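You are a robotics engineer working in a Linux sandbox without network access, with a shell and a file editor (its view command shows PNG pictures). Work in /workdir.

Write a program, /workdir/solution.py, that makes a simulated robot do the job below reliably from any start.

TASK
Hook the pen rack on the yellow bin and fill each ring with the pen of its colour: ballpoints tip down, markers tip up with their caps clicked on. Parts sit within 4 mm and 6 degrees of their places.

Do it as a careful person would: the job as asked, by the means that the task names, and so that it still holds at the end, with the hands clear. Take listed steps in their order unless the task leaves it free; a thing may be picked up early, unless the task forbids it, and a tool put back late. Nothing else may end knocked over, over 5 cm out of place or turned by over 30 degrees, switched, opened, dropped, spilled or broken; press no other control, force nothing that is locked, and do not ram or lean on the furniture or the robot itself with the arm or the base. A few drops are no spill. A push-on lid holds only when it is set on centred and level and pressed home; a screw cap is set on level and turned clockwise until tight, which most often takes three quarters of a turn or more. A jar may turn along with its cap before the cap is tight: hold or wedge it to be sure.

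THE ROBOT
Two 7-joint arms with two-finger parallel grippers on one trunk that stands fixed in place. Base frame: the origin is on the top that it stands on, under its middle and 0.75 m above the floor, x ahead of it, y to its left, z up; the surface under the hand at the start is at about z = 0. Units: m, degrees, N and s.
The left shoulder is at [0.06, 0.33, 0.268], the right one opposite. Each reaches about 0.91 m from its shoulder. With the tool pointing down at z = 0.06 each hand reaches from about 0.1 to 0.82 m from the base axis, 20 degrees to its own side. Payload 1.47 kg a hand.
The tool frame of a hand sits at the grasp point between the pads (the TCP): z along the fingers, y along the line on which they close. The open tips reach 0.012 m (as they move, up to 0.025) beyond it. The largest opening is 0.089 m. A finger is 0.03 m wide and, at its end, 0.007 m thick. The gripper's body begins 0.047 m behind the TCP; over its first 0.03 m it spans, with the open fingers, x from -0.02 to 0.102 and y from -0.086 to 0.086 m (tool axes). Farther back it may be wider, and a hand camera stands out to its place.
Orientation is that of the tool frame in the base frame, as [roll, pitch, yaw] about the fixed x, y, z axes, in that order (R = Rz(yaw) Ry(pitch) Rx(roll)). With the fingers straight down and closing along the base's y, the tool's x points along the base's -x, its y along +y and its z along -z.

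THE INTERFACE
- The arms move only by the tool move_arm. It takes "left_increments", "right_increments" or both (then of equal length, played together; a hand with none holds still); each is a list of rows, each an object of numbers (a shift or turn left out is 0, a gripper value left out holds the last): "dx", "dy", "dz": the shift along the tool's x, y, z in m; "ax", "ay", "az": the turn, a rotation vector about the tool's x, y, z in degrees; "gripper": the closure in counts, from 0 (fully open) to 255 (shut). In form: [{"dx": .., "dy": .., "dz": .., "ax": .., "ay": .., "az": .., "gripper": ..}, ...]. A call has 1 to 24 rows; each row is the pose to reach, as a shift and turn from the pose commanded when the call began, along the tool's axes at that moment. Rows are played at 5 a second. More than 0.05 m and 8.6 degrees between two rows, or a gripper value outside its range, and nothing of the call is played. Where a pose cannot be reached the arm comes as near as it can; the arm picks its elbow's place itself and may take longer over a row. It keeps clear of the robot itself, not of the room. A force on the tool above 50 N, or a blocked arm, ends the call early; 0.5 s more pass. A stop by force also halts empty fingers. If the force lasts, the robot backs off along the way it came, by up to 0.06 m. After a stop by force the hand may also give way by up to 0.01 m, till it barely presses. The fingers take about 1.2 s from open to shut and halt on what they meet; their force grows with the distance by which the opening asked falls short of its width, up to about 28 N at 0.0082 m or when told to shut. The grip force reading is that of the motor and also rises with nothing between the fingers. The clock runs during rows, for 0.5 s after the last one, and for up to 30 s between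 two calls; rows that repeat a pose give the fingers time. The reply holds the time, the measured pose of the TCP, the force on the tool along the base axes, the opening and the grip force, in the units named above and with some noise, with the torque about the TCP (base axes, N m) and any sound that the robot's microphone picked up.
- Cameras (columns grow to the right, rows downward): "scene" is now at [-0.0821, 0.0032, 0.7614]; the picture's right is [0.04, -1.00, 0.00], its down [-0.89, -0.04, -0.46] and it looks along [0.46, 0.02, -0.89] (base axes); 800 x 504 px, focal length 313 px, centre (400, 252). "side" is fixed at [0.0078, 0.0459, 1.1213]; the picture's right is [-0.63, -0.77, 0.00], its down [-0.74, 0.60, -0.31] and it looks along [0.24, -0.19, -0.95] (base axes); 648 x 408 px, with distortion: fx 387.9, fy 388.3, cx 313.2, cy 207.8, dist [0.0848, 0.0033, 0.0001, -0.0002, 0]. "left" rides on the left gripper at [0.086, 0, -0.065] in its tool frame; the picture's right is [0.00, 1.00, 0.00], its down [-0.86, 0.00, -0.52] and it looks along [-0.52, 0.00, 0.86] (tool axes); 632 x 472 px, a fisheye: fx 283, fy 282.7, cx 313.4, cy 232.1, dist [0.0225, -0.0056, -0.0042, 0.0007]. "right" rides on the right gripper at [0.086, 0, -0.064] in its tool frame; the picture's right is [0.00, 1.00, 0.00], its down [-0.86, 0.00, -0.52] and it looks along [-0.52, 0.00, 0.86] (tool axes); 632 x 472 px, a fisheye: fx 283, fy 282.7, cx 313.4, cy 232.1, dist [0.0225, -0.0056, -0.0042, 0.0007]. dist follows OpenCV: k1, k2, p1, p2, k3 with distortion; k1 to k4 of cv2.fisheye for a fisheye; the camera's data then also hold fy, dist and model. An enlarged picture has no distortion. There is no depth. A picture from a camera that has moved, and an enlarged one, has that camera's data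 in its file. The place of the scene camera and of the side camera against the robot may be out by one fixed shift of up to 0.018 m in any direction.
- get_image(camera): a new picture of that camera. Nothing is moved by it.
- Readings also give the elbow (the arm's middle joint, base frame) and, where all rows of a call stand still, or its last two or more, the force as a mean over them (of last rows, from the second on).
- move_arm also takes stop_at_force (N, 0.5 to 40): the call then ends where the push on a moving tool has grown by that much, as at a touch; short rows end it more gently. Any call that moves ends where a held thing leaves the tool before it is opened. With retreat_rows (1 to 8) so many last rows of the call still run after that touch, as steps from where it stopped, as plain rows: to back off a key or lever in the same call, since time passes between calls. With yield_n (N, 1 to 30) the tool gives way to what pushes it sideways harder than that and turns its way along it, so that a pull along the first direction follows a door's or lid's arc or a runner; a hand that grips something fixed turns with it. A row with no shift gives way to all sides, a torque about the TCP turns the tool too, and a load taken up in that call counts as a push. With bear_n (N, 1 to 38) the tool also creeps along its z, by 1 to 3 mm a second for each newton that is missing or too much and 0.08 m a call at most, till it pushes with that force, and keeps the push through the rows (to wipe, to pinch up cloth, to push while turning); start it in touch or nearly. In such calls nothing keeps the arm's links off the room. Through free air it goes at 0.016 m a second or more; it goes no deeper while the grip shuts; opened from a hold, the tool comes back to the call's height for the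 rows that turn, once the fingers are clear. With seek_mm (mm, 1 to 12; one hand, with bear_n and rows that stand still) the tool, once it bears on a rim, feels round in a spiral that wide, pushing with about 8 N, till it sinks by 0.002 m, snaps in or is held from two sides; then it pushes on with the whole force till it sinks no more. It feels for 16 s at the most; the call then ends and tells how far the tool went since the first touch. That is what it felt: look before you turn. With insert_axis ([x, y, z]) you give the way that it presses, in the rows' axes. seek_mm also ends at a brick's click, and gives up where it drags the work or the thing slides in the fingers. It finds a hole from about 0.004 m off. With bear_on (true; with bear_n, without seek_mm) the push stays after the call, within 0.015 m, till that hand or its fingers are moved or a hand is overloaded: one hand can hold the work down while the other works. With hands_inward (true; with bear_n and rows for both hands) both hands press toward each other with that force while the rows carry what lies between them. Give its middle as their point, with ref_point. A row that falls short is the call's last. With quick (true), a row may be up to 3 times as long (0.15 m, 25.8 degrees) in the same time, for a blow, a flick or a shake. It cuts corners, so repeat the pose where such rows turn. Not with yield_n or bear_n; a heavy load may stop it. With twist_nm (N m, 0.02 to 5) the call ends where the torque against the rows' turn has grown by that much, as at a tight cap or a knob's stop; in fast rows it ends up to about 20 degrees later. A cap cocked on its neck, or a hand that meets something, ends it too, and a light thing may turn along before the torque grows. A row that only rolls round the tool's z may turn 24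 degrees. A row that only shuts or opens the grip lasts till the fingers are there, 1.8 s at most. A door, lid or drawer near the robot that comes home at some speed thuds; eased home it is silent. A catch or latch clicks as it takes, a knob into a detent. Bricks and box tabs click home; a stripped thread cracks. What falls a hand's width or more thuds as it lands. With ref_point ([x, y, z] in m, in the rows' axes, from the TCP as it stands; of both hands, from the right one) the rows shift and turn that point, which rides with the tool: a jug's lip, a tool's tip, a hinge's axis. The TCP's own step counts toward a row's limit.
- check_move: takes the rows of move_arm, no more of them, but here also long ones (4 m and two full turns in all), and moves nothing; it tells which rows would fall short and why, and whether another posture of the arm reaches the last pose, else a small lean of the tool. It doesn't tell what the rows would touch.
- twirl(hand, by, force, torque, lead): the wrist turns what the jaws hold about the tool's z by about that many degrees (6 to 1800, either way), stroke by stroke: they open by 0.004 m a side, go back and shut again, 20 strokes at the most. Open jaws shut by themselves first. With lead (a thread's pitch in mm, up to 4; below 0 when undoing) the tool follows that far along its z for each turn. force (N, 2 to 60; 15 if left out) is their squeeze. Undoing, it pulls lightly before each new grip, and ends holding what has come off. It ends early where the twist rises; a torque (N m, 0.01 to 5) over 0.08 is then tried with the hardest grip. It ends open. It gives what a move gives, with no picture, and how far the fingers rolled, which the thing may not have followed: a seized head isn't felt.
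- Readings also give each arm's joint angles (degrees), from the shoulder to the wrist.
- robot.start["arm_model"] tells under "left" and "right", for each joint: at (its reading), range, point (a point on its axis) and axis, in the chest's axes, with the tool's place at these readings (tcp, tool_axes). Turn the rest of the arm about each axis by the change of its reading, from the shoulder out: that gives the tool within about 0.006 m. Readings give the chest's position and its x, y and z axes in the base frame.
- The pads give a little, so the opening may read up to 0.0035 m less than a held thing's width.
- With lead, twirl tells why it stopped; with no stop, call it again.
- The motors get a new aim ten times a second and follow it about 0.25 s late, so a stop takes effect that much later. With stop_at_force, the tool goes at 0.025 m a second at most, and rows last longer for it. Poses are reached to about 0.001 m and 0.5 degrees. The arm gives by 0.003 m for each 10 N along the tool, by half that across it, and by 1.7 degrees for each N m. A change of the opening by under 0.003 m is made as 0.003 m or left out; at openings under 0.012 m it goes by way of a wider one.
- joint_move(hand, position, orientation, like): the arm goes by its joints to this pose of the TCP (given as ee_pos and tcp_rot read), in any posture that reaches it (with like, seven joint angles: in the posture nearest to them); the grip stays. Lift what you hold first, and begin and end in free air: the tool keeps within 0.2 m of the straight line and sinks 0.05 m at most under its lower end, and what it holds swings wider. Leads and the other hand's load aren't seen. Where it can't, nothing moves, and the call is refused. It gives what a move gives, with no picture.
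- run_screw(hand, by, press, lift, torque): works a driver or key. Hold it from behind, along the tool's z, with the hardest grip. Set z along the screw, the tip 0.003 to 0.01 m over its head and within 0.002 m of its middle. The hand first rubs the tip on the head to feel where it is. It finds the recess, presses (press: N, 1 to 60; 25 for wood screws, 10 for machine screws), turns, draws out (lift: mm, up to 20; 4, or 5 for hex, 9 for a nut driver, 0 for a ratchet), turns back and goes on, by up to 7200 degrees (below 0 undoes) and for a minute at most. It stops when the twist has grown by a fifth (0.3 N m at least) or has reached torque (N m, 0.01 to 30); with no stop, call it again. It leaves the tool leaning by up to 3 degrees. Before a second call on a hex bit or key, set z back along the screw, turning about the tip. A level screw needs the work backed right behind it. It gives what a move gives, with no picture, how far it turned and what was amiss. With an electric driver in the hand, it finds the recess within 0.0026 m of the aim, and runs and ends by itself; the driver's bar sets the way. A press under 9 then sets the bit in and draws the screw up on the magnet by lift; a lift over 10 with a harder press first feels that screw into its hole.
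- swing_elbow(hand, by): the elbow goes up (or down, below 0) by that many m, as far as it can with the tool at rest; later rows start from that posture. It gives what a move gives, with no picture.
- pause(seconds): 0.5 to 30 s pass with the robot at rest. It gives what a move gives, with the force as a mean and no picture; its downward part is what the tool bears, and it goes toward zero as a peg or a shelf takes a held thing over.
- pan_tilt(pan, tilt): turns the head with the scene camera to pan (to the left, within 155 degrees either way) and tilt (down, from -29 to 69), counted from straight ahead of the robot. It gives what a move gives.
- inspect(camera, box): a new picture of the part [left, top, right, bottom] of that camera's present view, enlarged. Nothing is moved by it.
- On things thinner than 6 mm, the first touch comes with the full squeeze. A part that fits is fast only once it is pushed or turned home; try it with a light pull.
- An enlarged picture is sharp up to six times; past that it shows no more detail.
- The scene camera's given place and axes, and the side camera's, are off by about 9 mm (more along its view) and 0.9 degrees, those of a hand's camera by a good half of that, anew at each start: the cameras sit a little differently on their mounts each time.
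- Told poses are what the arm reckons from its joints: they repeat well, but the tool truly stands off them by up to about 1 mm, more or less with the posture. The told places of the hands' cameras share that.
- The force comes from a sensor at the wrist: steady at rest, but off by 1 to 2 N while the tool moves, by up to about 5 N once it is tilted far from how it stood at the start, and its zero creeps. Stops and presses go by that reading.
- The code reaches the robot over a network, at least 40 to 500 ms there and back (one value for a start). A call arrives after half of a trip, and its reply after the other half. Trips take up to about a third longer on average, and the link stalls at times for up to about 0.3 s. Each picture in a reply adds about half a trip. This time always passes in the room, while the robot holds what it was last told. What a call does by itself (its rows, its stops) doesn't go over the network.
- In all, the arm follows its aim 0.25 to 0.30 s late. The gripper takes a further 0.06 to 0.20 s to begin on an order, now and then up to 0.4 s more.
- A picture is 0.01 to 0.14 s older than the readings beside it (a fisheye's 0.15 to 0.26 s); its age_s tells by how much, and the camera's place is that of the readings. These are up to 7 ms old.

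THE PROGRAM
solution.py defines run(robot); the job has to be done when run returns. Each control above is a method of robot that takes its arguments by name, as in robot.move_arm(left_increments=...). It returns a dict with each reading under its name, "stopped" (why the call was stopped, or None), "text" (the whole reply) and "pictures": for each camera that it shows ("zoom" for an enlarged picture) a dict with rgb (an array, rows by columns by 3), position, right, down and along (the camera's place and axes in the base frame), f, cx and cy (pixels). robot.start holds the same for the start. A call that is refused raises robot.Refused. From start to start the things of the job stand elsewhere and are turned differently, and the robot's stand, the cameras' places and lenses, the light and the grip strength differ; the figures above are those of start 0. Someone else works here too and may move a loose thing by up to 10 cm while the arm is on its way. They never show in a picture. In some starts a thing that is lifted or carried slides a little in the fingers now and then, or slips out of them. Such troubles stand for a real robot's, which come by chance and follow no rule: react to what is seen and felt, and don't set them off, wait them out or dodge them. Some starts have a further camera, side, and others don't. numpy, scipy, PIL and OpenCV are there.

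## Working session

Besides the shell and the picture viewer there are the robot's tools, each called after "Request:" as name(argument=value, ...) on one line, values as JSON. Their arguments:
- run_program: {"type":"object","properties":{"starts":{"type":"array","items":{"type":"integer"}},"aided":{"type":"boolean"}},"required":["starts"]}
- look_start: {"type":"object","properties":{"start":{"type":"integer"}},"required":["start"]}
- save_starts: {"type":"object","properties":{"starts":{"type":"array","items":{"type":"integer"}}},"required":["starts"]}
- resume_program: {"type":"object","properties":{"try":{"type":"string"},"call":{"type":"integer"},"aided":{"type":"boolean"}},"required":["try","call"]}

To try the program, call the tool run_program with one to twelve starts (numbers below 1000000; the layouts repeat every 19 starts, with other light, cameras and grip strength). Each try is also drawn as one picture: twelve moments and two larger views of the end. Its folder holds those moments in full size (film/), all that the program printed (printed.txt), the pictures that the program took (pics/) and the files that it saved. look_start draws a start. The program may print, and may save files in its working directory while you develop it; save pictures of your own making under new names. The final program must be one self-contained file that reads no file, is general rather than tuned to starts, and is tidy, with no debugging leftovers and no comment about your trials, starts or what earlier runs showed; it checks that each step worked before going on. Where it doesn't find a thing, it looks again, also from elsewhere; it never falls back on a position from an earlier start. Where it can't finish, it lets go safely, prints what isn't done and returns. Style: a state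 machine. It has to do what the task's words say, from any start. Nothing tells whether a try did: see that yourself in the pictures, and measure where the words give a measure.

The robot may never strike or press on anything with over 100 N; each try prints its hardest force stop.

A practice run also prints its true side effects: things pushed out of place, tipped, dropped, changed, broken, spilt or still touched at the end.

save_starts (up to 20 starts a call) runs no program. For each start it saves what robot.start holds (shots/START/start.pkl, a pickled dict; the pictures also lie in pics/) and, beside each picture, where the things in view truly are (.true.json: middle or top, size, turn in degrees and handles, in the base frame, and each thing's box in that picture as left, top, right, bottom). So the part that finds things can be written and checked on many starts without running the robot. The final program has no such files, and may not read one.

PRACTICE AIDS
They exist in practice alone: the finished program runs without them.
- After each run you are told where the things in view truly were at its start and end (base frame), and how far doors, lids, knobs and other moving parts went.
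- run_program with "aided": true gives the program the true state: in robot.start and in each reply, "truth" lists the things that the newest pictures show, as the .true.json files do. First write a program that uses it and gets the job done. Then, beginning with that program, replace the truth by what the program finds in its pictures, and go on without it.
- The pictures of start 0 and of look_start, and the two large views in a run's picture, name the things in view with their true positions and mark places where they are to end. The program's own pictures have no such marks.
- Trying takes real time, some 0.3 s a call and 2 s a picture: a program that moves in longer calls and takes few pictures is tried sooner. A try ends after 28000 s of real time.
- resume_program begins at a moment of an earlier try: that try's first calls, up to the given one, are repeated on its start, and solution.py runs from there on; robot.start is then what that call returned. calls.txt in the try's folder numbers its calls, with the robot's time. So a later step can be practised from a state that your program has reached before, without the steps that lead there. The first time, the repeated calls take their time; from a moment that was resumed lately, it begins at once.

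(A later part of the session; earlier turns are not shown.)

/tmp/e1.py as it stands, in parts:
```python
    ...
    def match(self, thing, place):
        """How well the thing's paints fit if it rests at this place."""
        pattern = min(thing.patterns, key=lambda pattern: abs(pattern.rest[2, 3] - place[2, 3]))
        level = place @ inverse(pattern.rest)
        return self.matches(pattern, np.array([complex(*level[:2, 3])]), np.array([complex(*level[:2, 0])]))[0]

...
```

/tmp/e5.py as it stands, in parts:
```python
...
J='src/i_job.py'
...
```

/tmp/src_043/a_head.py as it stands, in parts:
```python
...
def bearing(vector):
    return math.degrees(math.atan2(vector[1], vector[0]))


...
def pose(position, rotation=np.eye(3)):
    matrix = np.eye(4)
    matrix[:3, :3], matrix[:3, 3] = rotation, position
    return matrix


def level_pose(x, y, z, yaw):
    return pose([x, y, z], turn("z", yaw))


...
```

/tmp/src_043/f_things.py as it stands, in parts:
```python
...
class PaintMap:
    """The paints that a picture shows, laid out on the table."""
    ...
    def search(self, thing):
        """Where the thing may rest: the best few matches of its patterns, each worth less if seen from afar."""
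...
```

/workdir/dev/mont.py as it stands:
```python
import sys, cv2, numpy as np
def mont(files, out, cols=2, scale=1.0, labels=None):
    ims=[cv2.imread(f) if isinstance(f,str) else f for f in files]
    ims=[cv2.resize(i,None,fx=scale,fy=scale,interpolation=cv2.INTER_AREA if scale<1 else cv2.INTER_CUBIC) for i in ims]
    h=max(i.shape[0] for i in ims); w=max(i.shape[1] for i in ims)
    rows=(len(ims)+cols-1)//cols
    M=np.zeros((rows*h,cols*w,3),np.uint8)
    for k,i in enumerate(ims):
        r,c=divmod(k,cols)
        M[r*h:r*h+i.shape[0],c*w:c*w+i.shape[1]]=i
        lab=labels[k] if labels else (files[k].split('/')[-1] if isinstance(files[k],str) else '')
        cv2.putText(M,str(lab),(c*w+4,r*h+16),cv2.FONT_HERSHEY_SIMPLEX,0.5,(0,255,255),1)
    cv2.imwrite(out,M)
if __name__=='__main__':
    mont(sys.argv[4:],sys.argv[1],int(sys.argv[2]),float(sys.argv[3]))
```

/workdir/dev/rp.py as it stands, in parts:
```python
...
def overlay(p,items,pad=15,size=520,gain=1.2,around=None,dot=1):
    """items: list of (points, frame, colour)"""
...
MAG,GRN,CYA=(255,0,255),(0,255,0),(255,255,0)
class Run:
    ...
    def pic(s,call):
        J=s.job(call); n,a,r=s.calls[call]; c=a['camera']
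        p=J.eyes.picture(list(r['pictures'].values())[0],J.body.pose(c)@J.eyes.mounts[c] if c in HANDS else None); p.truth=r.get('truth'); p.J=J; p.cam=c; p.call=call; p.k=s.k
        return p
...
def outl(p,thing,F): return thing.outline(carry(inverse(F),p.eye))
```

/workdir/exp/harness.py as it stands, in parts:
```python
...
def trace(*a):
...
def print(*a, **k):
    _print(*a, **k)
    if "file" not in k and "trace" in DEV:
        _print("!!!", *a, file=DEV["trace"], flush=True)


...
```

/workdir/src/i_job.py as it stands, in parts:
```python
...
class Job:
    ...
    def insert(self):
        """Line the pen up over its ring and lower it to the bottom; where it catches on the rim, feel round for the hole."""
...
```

```bash
cd /workdir; cat dev/rp.py; cat src/d_fit.py src/e_eyes.py
```

```text
import sys,glob; sys.path.insert(0,'dev')
from lib import *
_h=open('exp/harness.py').read(); exec(_h[:_h.index('def trace(')])
def overlay(p,items,pad=15,size=520,gain=1.2,around=None,dot=1):
    """items: list of (points, frame, colour)"""
    pxs=[(p.project(carry(F,pts[:,:3])),p.shows(carry(F,pts[:,:3])),c) for pts,F,c in items]
    al=np.vstack([q[p.frames(carry(F,pts[:,:3]))] for (q,_,_),(pts,F,c) in zip(pxs,items)]) if around is None else p.project(around)
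    if around is False or not len(al): al=np.array([[0,0],[2000,2000]])
    lo=np.maximum(al.min(0)-pad,0).astype(int); hi=np.minimum(al.max(0)+pad,p.data['rgb'].shape[1::-1]).astype(int)
    im=bright(p.data['rgb'][lo[1]:hi[1],lo[0]:hi[0]],gain,0.8); s=size/max(im.shape[:2]); im=cv2.resize(im,None,fx=s,fy=s,interpolation=cv2.INTER_CUBIC)
    for px,sh,c in pxs:
        for q,v in zip(px,sh): cv2.circle(im,tuple(np.rint(((q-lo+0.5)*s-0.5)*8).astype(int).clip(-30000,30000)),int(dot*8),c if v else (90,90,90),-1,cv2.LINE_AA,3)
    return im
MAG,GRN,CYA=(255,0,255),(0,255,0),(255,255,0)
class Run:
    def __init__(s,name):
        s.name=os.path.basename(glob.glob(f'runs/{name}*')[0]); s.k=int(s.name.split('start')[-1].split('_')[0]); s.L=load(s.name); s.start=s.L[0][2]
        s.calls={r.get('n',-1):(n,a,r) for n,a,r in s.L}; s.S=[]; f=open(f'runs/{s.name}/states.pkl','rb')
        s.mounts=None
        while True:
            try: s.S.append(pickle.load(f))
            except EOFError: break
    def recal(s):
        st=pickle.load(open(f'shots/{s.k}/start.pkl','rb')) if s.start['pictures']['left']['rgb'].max()==0 else s.start; E=Eyes(None)
        for h in HANDS: E.calibrate(h,st['pictures'][h])
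        s.mounts=E.mounts; return s
    def reading(s,call):
        while 'left_ee_pos' not in s.calls.get(call,(0,0,{}))[2]: call-=1
        return s.calls[call][2]
    def job(s,call,after=False):
        st=[x for x in s.S if x[0]>=call][0] if after else [x for x in s.S if x[0]<call or x is s.S[0]][-1]
        J=Job(Fake(s.start)); restore(J,st[2]); J.body.reading=s.reading(call); J.state=st[1]
        if s.mounts: J.eyes.mounts=s.mounts
        return J
    def pic(s,call):
        J=s.job(call); n,a,r=s.calls[call]; c=a['camera']
        p=J.eyes.picture(list(r['pictures'].values())[0],J.body.pose(c)@J.eyes.mounts[c] if c in HANDS else None); p.truth=r.get('truth'); p.J=J; p.cam=c; p.call=call; p.k=s.k
        return p
    def pics(s,state=None,name=None):
        out=[]
        for c,(n,a,r) in s.calls.items():
            if n in('get_image','inspect') and r.get('pictures'):
                st=[x for x in s.S if x[0]<c or x is s.S[0]][-1]; th=st[2]['job']['thing']
                if (state is None or st[1] in state.split()) and (name is None or (th and th[1] in name.split(','))): out.append(c)
        return out
def outl(p,thing,F): return thing.outline(carry(inverse(F),p.eye))


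# ---------------------------------------------------------------- pictures, and fitting outlines to them

GAMMA = 2.1


class Picture:
    """A picture with its camera's pose (axes right, down, along) and the balls and boxes that may hide things in it."""

    def __init__(self, data, frame=None):
        self.data = data
        axes = Rotation.from_matrix(np.column_stack([data["right"], data["down"], data["along"]])).as_matrix()
        self.frame = pose(data["position"], axes) if frame is None else frame
        self.eye = self.frame[:3, 3]
        self.blinds, self.screens = NO_BALLS, []
        self.light = cv2.GaussianBlur((data["rgb"].astype(np.float32) / 255) ** GAMMA, (0, 0), 0.6)
        self.size = np.array(self.light.shape[1::-1])
        self.focal, self.centre = np.array([data["f"], data.get("fy", data["f"])]), np.array([data["cx"], data["cy"]])
        if data.get("model") == "fisheye":
            self.angles = np.linspace(0, 1.08, 600)
            self.radii = self.angles * np.polyval([*data["dist"][::-1], 1], self.angles ** 2)
        else:
            self.angles = np.linspace(0, 1.2, 1200)
            self.radii = np.tan(self.angles)

    def behind(self, balls=NO_BALLS, boxes=()):
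        """The same picture, knowing that these hide things too."""
        picture = copy.copy(self)
        picture.blinds = np.vstack([self.blinds, balls[np.linalg.norm(balls[:, :3] - self.eye, axis=1) > balls[:, 3] + 0.02]])
        picture.screens = [*self.screens, *boxes]
        return picture

    def project(self, points):
        local = (points - self.eye) @ self.frame[:3, :3]
        off_axis = np.hypot(local[..., 0], local[..., 1]) + 1e-9
        radii = np.interp(np.arctan2(off_axis, local[..., 2]), self.angles, self.radii, right=9.0)
        return self.centre + self.focal * local[..., :2] * (radii / off_axis)[..., None]

    def rays(self, pixels):
        flat = (pixels - self.centre) / self.focal
        radii = np.linalg.norm(flat, axis=-1, keepdims=True) + 1e-9
        angles = np.interp(radii, self.radii, self.angles)
        return np.concatenate([flat / radii * np.sin(angles), np.cos(angles)], axis=-1) @ self.frame[:3, :3].T

    def frames(self, points):
        pixels = self.project(points)
        return ((pixels > 2) & (pixels < self.size - 3)).all(axis=-1)

    def shows(self, points):
        distances = np.linalg.norm(points - self.eye, axis=-1, keepdims=True)
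        toward = self.blinds[:, :3] - self.eye
        along = ((points - self.eye) / distances).astype(np.float32) @ toward.T.astype(np.float32)
        hidden = (along < distances) & (along > np.sqrt((toward ** 2).sum(axis=1) - self.blinds[:, 3] ** 2))
        shown = self.frames(points) & ~hidden.any(axis=-1)
        for box in self.screens:
            start, ways = carry(inverse(box.frame), self.eye), (points - self.eye) @ box.frame[:3, :3] + 1e-12
            enters, leaves = np.sort([(side * box.half - start) / ways for side in (-1, 1)], axis=0)
            shown &= enters.max(axis=-1) > np.minimum(leaves.min(axis=-1), 1)
        return shown

    def sample(self, points):
        """Colours, in proportion to the light, at a two-dimensional array of points."""
        return cv2.remap(self.light, self.project(points).astype(np.float32), None, cv2.INTER_LINEAR, borderMode=cv2.BORDER_REPLICATE)

    def log_colours(self, points):
        return np.log(255 * self.sample(points) ** (1 / GAMMA) + 15)


def units(vectors):
    return vectors / (np.linalg.norm(vectors, axis=-1, keepdims=True) + 1e-12)


def strokes(segments, spacing):
    """Points along straight segments, each followed by the segment's direction."""
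    rows = []
    for start, end in np.asarray(segments, float):
        count = max(2, round(np.linalg.norm(end - start) / spacing))
        rows += [np.r_[start + (end - start) * (step + 0.5) / count, unit(end - start)] for step in range(count)]
    return np.array(rows)


def best_step(strength, slopes, middle, spread, random):
    """The step that puts most outline points on strong edges, by a narrowing random search."""
    mean, rows = np.zeros(len(spread)), np.arange(len(strength))
    for _ in range(12):
        steps = random.multivariate_normal(mean, spread, 500)
        columns = np.clip(np.rint(steps @ slopes.T).astype(int) + strength.shape[1] // 2, 0, strength.shape[1] - 1)
        scores = strength[rows, columns].mean(axis=1) - 0.002 * ((steps + middle) ** 2).sum(axis=1)
        elite = steps[np.argsort(-scores)[:40]]
        mean, spread = elite.mean(axis=0), 0.75 * np.atleast_2d(np.cov(elite.T)) + 0.25 * spread
    return mean


def fit(pictures, outline, frame, doubts, reach, pivot=np.eye(4), sharpness=0.0003):
    """Move `frame` so that the thing's outline lies on the pictures' edges, looking `reach` far for them.

    `outline(eye)` gives points and their directions along the edges, in the thing's frame. `doubts` tells how far off
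    the three shifts and three turns (degrees) of its `pivot` may be. Gives the pose and the share of the outline found."""
    scale = np.r_[doubts[:3], np.radians(doubts[3:])]
    free, random = np.flatnonzero(scale), np.random.default_rng(0)
    moved, found = np.zeros(len(free)), 0.0
    for blur in np.geomspace(max(reach / 8, sharpness), sharpness, 5):
        strength, slopes = [], []
        for picture in pictures:
            eye = carry(inverse(frame), picture.eye)
            points, along = np.hsplit(outline(eye), 2)
            seen = picture.shows(carry(frame, points))
            points, across = points[seen], units(np.cross(along, points - eye))[seen]
            if len(points):
                pitch = np.maximum(blur, 0.8 * np.linalg.norm(points - eye, axis=1, keepdims=True) / picture.focal[0]) / 5
                colours = picture.sample(carry(frame, points[:, None] + np.arange(-60, 61)[:, None] * (pitch * across)[:, None]))
                colours /= colours[:, 40:81].mean(axis=1, keepdims=True) + 0.01
                change = np.linalg.norm(gaussian_filter1d(colours, 3, axis=1, order=1), axis=2) * 7.5
                strength.append(gaussian_filter1d(change / (change + 0.6), 3, axis=1))
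                points, across = carry(inverse(pivot), points), across @ pivot[:3, :3]
                slopes.append((np.c_[across, np.cross(points, across)] * scale)[:, free] / pitch)
        if sum(map(len, strength)) < 12:
            return frame, 0.0
        strength, slopes = np.vstack(strength), np.vstack(slopes)
        strength -= np.median(strength, axis=1, keepdims=True)
        spread = np.linalg.inv(np.eye(len(free)) + slopes.T @ slopes / len(slopes) / 25 ** 2)
        step = best_step(strength, slopes, moved, spread, random)
        moved += step
        change = np.zeros(6)
        change[free] = step * scale[free]
        frame = frame @ pivot @ pose(change[:3], Rotation.from_rotvec(change[3:]).as_matrix()) @ inverse(pivot)
        columns = np.clip(np.rint(slopes @ step).astype(int) + 60, 0, 120)
        found = np.mean(strength[np.arange(len(columns)), columns] > 0.1)
    return frame, found


# ---------------------------------------------------------------- the cameras

# Outline of an open finger as its hand's camera sees it, in tool axes (mm).
FINGER_EDGES = np.array([[(15.8, 46.9, 10.8), (15.9, 50.4, 10.8)], [(16.1, 51.5, 9.0), (16.3, 51.3, -3.0)],
                         [(8.3, 58.3, -13.3), (8.3, 58.3, -24.3)], [(10.0, 44.4, 11.6), (-10.0, 44.4, 11.6)],
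                         [(-14.5, 44.4, 8.0), (-14.5, 44.4, -20.0)], [(13.5, 60.6, -35.7), (9.6, 64.2, -35.1)]]) / 1000
PALM = Box(pose([0.004, 0, -0.07]), np.array([0.0237, 0.043, 0.023]), 0)


class Eyes:
    """Takes pictures, and knows where the hands' cameras really sit."""

    def __init__(self, body):
        self.body = body
        self.mounts = {hand: CAMERA_MOUNT for hand in HANDS}

    def calibrate(self, hand, data):
        """Find the camera's place on the hand from where it sees the open fingers."""
        fingers = strokes(np.vstack([FINGER_EDGES, FINGER_EDGES * [1, -1, 1]]), 0.001)
        tool, found = fit([Picture(data, CAMERA_MOUNT)], lambda eye: fingers, np.eye(4), (0.004, 0.004, 0.007, 0.35, 0.35, 0.35), 0.015)
        if found > 0.75:
            self.mounts[hand] = inverse(tool) @ CAMERA_MOUNT
        return found > 0.75

    def picture(self, data, frame):
        """A picture that knows which parts of it the robot hides."""
        balls = [MAST_BALLS]
        for hand, chain in self.body.chains.items():
            middles, radii = chain.balls(self.body.posture(hand)[None], np.zeros((0, 4)))
            balls += [np.c_[middles[0], radii], carry_balls(self.body.pose(hand), gripper_balls(self.body.opening(hand)))]
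        palms = [Box(self.body.pose(hand) @ PALM.frame, PALM.half, 0) for hand in HANDS]
        return Picture(data, frame).behind(np.vstack(balls), palms)

    def look(self, camera, around=None):
        """A new picture; with `around`, enlarged to the part that shows these points."""
        frame = None
        if camera in HANDS:
            self.body.act("pause", seconds=0.5)
            frame = self.body.pose(camera) @ self.mounts[camera]
        if around is None:
            return self.picture(self.body.act("get_image", camera=camera)["pictures"][camera], frame)
        whole = Picture(self.body.views[camera], frame)
        pixels = whole.project(around)
        low = np.clip(pixels.min(axis=0) - 12, 0, whole.size - 60)
        high = np.clip(pixels.max(axis=0) + 12, low + 60, whole.size)
        return self.picture(self.body.act("inspect", camera=camera, box=[int(edge) for edge in (*low, *high)])["pictures"]["zoom"], frame)
```

```bash
cd /workdir; cat > /tmp/a1.py <<'EOF'
import sys; sys.path.insert(0,'dev')
from rp import *
R=Run('043_start352'); ims=[]
p0=R.pic(210); p=R.pic(212); J=p.J; th=J.things['purple']
ss=PaintMap(p0).search(th)
for s in ss: print(s.worth,s.match,s.pose[:3,3],bearing(s.pose[:3,0]))
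ims.append(overlay(p0,[(outl(p0,th,ss[0].pose),ss[0].pose,MAG)],pad=60))
ims.append(overlay(p,[(outl(p,th,ss[0].pose),ss[0].pose,MAG)],around=False))
R=Run('043_start348'); p=R.pic(93); J=p.J; rk=J.things['rack']
A=level_pose(.3805,-.0275,.114,-89.7); B=level_pose(.3859,-.0311,.114,-91.3)
ims.append(overlay(p,[(rk.edges,A,GRN),(rk.edges,B,MAG)],around=False))
p=R.pic(88)
ims.append(overlay(p,[(rk.edges,A,GRN)],around=False))
m=np.zeros((1400,1400,3),np.uint8)
for i,im in enumerate(ims):
    im=cv2.resize(im,None,fx=700/520,fy=700/520)[:700,:700]
    m[700*(i//2):700*(i//2)+im.shape[0],700*(i%2):700*(i%2)+im.shape[1]]=im
cv2.imwrite('dev/m.png',m)
EOF
python3 /tmp/a1.py
```

```text
0.974184852860584 0.9734815955162048 [ 0.1317 -0.3421  0.0085] 0.0
0.5248379169181304 0.5414754301309586 [ 0.2205 -0.3441  0.0085] 180.0
0.47384556879974865 0.5050066363079537 [ 0.1662 -0.3547  0.0085] 136.0
```

View /workdir/dev/m.png

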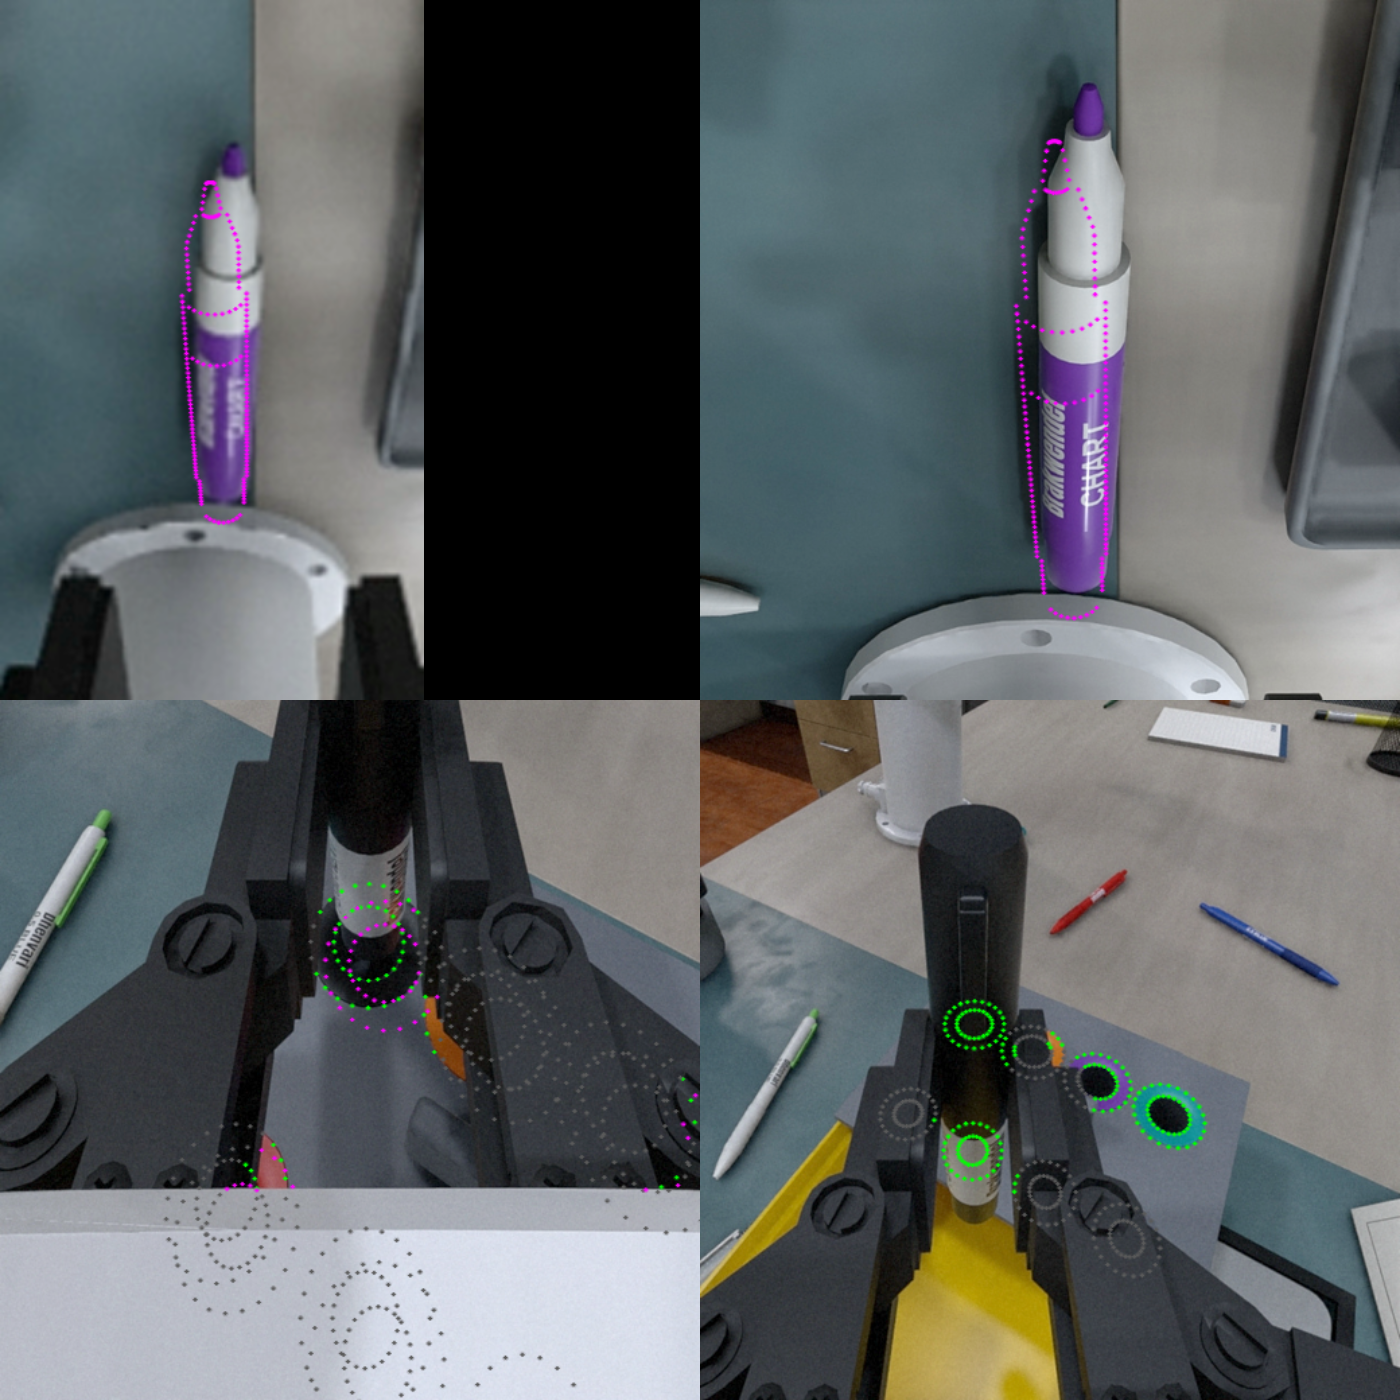

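```bash
cd /workdir; cat dev/exam.py; cat dev/recs.py; cat dev/lib.py | head -60; nproc; free -g; du -sh runs
```

```text
"""replay examine pictures through fit_rest; prints the doubtful ones"""
import sys,time; sys.path.insert(0,'dev')
from rp import *
import lib
LOG=[]; lib.trace=lambda *a: LOG.append(a)
for name in sys.argv[1:]:
    R=Run(name).recal(); out=[]
    for i,(n,st,d) in enumerate(R.S[:-1]):
        if st not in('examine','peer'): continue
        cs=[c for c in range(n+1,R.S[i+1][0]+1) if c in R.calls and R.calls[c][0] in('get_image','inspect')]
        if len(cs)<2: continue
        p,z=R.pic(cs[0]),R.pic(cs[1]); J=p.J; th=J.thing=J.things[J.thing.name]; mid=J.table.middle(th.name,J.sighting)
        near=[s for s in PaintMap(p).search(th) if np.linalg.norm(J.table.middle(th.name,s)-mid)<0.04 and s.match>0.5]
        if not near: out.append(f"{n}:{th.name[:3]} none"); continue
        LOG.clear(); res=[J.fit_rest(z,s.pose) for s in near]; k=int(np.argmax([r[1] for r in res])); fs=LOG[k][2]; pl=res[k][0]
        d=inverse(near[k].pose)@pl; m=carry(d,th.middle)-th.middle
        out.append(f"{n}:{th.name[:3]}{'C'*('cap' in th.name)}{'' if R.S[i+1][1]=='grasp' else '?'} m{near[k].match*100:.0f} f{max(fs[:4])*100:.0f}/{max(fs[4:],default=0)*100:.0f} x{m[0]*1000:.0f}")
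    print(R.name,' | '.join(out),flush=True)
"""recs.py: every recognition of runs, with its picture, fitted pose and whether it led to a good grasp -> /tmp/recs.pkl"""
import sys,glob,os,re; sys.path.insert(0,'dev')
from rp import *
out=[]
for d in sorted(glob.glob('runs/03[3-9]_*')+glob.glob('runs/04*')):
    if not os.path.exists(d+'/trace.txt'): continue
    try: R=Run(os.path.basename(d))
    except Exception: continue
    L=open(d+'/trace.txt').read().split('\n'); name=None; rests=[]; recs=[]
    for l in L:
        p=l.split()
        if not p: continue
        if p[0]=='---':
            name=p[5]+(' cap' if len(p)>6 and p[6]=='cap' else ''); rests=[]
            if p[4] in('lift','drag','nudge') and recs and recs[-1]['name']==name:
                m=recs[-1]['mid']
                for r in recs:
                    if r['name']==name and np.linalg.norm(r['mid']-m)<0.02: r['true']=True
        elif p[1]=='rest':
            m=re.match(r'\s*(\d+) rest <\[(.*?)\] rv\[(.*?)\].*> \[(.*)\]',l)
            F=pose(np.array(m[2].split(),float)/1000,Rotation.from_rotvec(np.array(m[3].split(),float),degrees=True).as_matrix()); rests.append((max(map(float,m[4].split())),F,int(m[1])))
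        elif p[1]=='match' and rests:
            f,F,c=max(rests,key=lambda r:r[0]); recs.append(dict(run=R.name,call=c,name=name,found=f,pose=F,mid=carry(F,make_things()[name].middle),true=False,lack=float(p[-1])))
    out+=recs
pickle.dump(out,open('/tmp/recs.pkl','wb'))
for n in make_things():
    T=sorted(r['found'] for r in out if r['name']==n and r['true']); F=sorted(r['found'] for r in out if r['name']==n and not r['true'])
    if T: print(n,len(T),'true low',np.round(T[:7],2),'med',round(np.median(T),2),'| other',len(F),np.round(F[-8:],2))
import sys,pickle,os; sys.path.insert(0,'dev')
exec(''.join(open(f).read() for f in sorted(__import__('glob').glob('src/*.py'))))
from cam import bright
from mont import mont
from logs import load
def trace(*a): pass
TRUTH=pickle.load(open('dev/truth.pkl','rb'))
class Fake:
    def __init__(s,start): s.start=start
def start_pictures(k,cams=('scene','left','right')):
    s=pickle.load(open(f'shots/{k}/start.pkl','rb')); b=Body(Fake(s)); E=Eyes(b); out=[]
    for c in cams:
        if c in HANDS: E.calibrate(c,s['pictures'][c])
        out.append(Picture(s['pictures'][c],b.pose(c)@E.mounts[c] if c in HANDS else None,E.blinds())); out[-1].cam=c; out[-1].k=k
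    return out
def run_pictures(run):
    L=load(run); b=Body(Fake(L[0][2])); E=Eyes(b); out=[]
    for h in HANDS: E.calibrate(h,L[0][2]['pictures'][h])
    for i,(n,a,r) in enumerate(L):
        if 'left_ee_pos' in r: b.reading=r
        if n in('get_image','inspect'):
            c=a['camera']; p=Picture(list(r['pictures'].values())[0],b.pose(c)@E.mounts[c] if c in HANDS else None,E.blinds())
            p.cam=c; p.k=int(run.split('start')[-1]); p.call=i; p.truth=r.get('truth'); p.reading=b.reading; p.tool=b.pose(c) if c in HANDS else None; out.append(p)
    return out
def crop(p,F,xr,yr,res=0.0007,gain=1.3):
    x=np.arange(*xr,res); y=np.arange(*yr,res)[::-1]; X=np.stack(np.broadcast_arrays(x[None],y[:,None],0.),-1)
    return bright(255*p.sample(carry(F,X))**(1/GAMMA),gain,0.8)
2
               total        used        free      shared  buff/cache   available
Mem:               3           0           3           0           0           3
Swap:              0           0           0
6.7G	runs
```

```bash
cd /workdir; cat > /tmp/a2.py <<'EOF'
import glob,re,os,numpy as np
rows=[]
for d in sorted(glob.glob('runs/03[89]_*')+glob.glob('runs/04*')):
    if not os.path.exists(d+'/trace.txt'): continue
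    cur=None
    for l in open(d+'/trace.txt'):
        p=l.split()
        if not p: continue
        if p[0]=='---':
            if cur and len(cur['r'])>=2: rows.append(cur)
            cur=dict(run=d[5:],st=p[4],name=p[5],r=[],d=[]) if p[4] in('insert','press') else None
        elif cur and p[1]=='rack':
            m=re.match(r'\s*(\d+) rack <\[(.*?)\] rv\[(.*?)\].*> (\S+) (\S+)',l)
            cur['r'].append((int(m[1]),np.array(m[2].split(),float),float(m[3].split()[2]),float(m[4]),float(m[5])))
        elif cur and p[1]=='depth': cur['d'].append(float(p[-1]))
print(len(rows))
for r in rows:
    a,b=r['r'][:2]; r['shift']=np.linalg.norm(a[1]-b[1]); r['dy']=(b[2]-a[2]+180)%360-180
for st in('insert','press'):
    X=[r for r in rows if r['st']==st]
    print(st,len(X),'shift pct',np.percentile([r['shift'] for r in X],[50,90,97,99,100]).round(1),'found',np.percentile([r['r'][1][3] for r in X],[0,1,3,10,50]).round(2),'share',np.percentile([r['r'][1][4] for r in X],[0,1,3,10,50]).round(2))
    for r in X:
        a,b=r['r'][:2]
        if r['shift']>2.0 or b[3]+b[4]<1.25 or (r['d'] and r['d'][0]<0.008): print('  ',r['run'],b[0],r['name'],'first %.2f %.2f'%a[3:],'hover %.2f %.2f'%b[3:],'shift %.1f'%r['shift'],'dyaw %.1f'%r['dy'],r['d'][:1],r['d'][-1:])
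EOF
python3 /tmp/a2.py
```

```text
563
insert 453 shift pct [0.6 1.2 1.7 2.  6.6] found [0.38 0.56 0.63 0.71 0.82] share [0.   0.3  0.42 0.61 0.84]
   038_start301 92 black first 0.94 0.90 hover 0.65 0.32 shift 0.8 dyaw 0.3 [0.0419] [0.0419]
   038_start303 90 black first 0.82 0.71 hover 0.82 0.75 shift 0.9 dyaw -0.1 [-0.0004] [0.0418]
   038_start303 448 clear first 0.74 0.91 hover 0.79 0.00 shift 0.9 dyaw -0.2 [0.015] [0.0397]
   038_start305 420 clear first 0.69 1.00 hover 0.57 0.25 shift 0.4 dyaw 0.1 [0.0407] [0.0407]
   038_start307 87 black first 0.95 0.82 hover 0.52 0.56 shift 0.5 dyaw 0.2 [0.0429] [0.0429]
   038_start308 451 clear first 0.77 0.90 hover 0.68 0.33 shift 0.6 dyaw 0.0 [0.0409] [0.0409]
   038_start309 434 clear first 0.73 0.90 hover 0.71 0.33 shift 0.4 dyaw -0.2 [0.0401] [0.0401]
   039_start312 404 white first 0.68 0.87 hover 0.72 0.47 shift 0.2 dyaw -0.2 [0.0205] [0.0405]
   039_start313 75 black first 0.97 0.79 hover 0.58 0.62 shift 1.9 dyaw 0.3 [0.0004] [0.0425]
   039_start315 91 black first 0.92 0.90 hover 0.70 0.81 shift 1.5 dyaw 0.1 [-0.0008] [0.0413]
   039_start316 86 black first 0.79 0.91 hover 0.79 0.83 shift 0.8 dyaw -0.3 [-0.0007] [0.0416]
   039_start316 432 clear first 0.70 0.83 hover 0.60 0.43 shift 1.4 dyaw -0.8 [0.0408] [0.0408]
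   039_start317 76 black first 0.92 0.92 hover 0.80 0.89 shift 1.7 dyaw -0.1 [-0.0001] [0.0423]
   039_start322 79 black first 0.92 0.94 hover 0.82 0.88 shift 0.4 dyaw 0.0 [-0.0001] [0.0426]
   039_start323 94 black first 0.98 0.94 hover 0.75 0.30 shift 1.8 dyaw 0.7 [0.0423] [0.0423]
   041_start326 85 black first 0.98 0.93 hover 0.64 0.43 shift 0.9 dyaw -0.2 [0.0427] [0.0427]
   041_start328 704 clear first 0.63 0.85 hover 0.61 0.46 shift 1.6 dyaw -0.2 [0.0407] [0.0407]
   041_start331 363 white first 0.65 0.71 hover 0.71 0.35 shift 0.6 dyaw -0.1 [0.0396] [0.0396]
   041_start332 77 black first 0.93 0.94 hover 0.38 0.30 shift 6.6 dyaw 0.2 [0.0422] [0.0422]
   041_start332 503 clear first 0.66 0.77 hover 0.72 0.55 shift 0.2 dyaw 0.3 [-0.0037] [-0.0015]
   041_start332 547 clear first 0.73 0.91 hover 0.73 0.49 shift 0.3 dyaw -0.2 [0.0405] [0.0405]
   041_start333 83 black first 0.86 0.82 hover 0.85 0.57 shift 0.9 dyaw 0.1 [-0.0001] [0.0419]
   041_start334 75 black first 0.88 0.94 hover 0.59 0.51 shift 2.1 dyaw 0.2 [0.0413] [0.0413]
   042_start336 85 black first 0.94 0.95 hover 0.86 0.85 shift 0.1 dyaw 0.2 [0.0002] [0.0413]
   042_start336 460 clear first 0.74 0.85 hover 0.77 0.43 shift 0.8 dyaw -0.2 [0.0409] [0.0409]
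   042_start337 85 black first 0.84 0.87 hover 0.81 0.41 shift 0.6 dyaw -0.1 [0.0422] [0.0422]
   042_start338 82 black first 0.81 0.84 hover 0.85 0.66 shift 0.9 dyaw -0.1 [-0.0009] [0.0411]
   042_start338 428 clear first 0.71 0.69 hover 0.67 0.33 shift 0.6 dyaw 0.1 [0.0404] [0.0404]
   042_start341 88 black first 0.87 0.87 hover 0.74 0.47 shift 1.2 dyaw 0.0 [0.0422] [0.0422]
   042_start343 86 black first 0.89 0.84 hover 0.54 0.57 shift 0.9 dyaw 0.1 [0.0409] [0.0409]
   042_start343 469 clear first 0.73 0.75 hover 0.69 0.30 shift 0.8 dyaw -0.3 [] []
   042_start343 478 clear first 0.71 0.81 hover 0.60 0.30 shift 1.1 dyaw -0.1 [0.0135] [0.0382]
   042_start344 84 black first 0.91 0.82 hover 0.80 0.55 shift 0.8 dyaw 0.3 [0.0] [0.0418]
   042_start345 76 black first 0.98 0.87 hover 0.65 0.30 shift 0.8 dyaw 0.3 [0.0003] [0.0424]
   042_start346 77 black first 0.88 0.83 hover 0.81 0.86 shift 2.0 dyaw 0.3 [0.0424] [0.0424]
   042_start347 106 black first 0.78 0.91 hover 0.84 0.90 shift 0.8 dyaw -0.4 [-0.0002] [0.0418]
   043_start348 93 black first 0.97 0.94 hover 0.40 0.48 shift 6.5 dyaw -1.6 [0.0002] [-0.0005]
   043_start349 462 clear first 0.76 0.94 hover 0.62 0.55 shift 0.9 dyaw -0.3 [0.0409] [0.0409]
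   043_start351 75 black first 0.98 0.94 hover 0.68 0.49 shift 0.1 dyaw 0.2 [0.0002] [0.0425]
   043_start351 505 clear first 0.76 0.79 hover 0.65 0.43 shift 0.3 dyaw -0.2 [0.0402] [0.0402]
   043_start354 84 black first 0.85 0.84 hover 0.79 0.55 shift 0.4 dyaw -0.3 [-0.0003] [0.042]
   043_start355 418 clear first 0.80 0.90 hover 0.56 0.57 shift 0.6 dyaw -0.4 [0.0407] [0.0407]
   043_start357 429 clear first 0.74 0.91 hover 0.57 0.40 shift 0.6 dyaw -0.5 [0.0407] [0.0407]
   043_start359 74 black first 0.94 0.96 hover 0.91 0.91 shift 2.1 dyaw 0.1 [0.0426] [0.0426]
   043_start359 427 clear first 0.69 0.83 hover 0.71 0.50 shift 0.8 dyaw -0.5 [0.0398] [0.0398]
press 110 shift pct [0.3 0.6 0.7 0.8 0.8] found [0.74 0.79 0.8  0.82 0.87] share [0.78 0.81 0.82 0.85 0.92]
```

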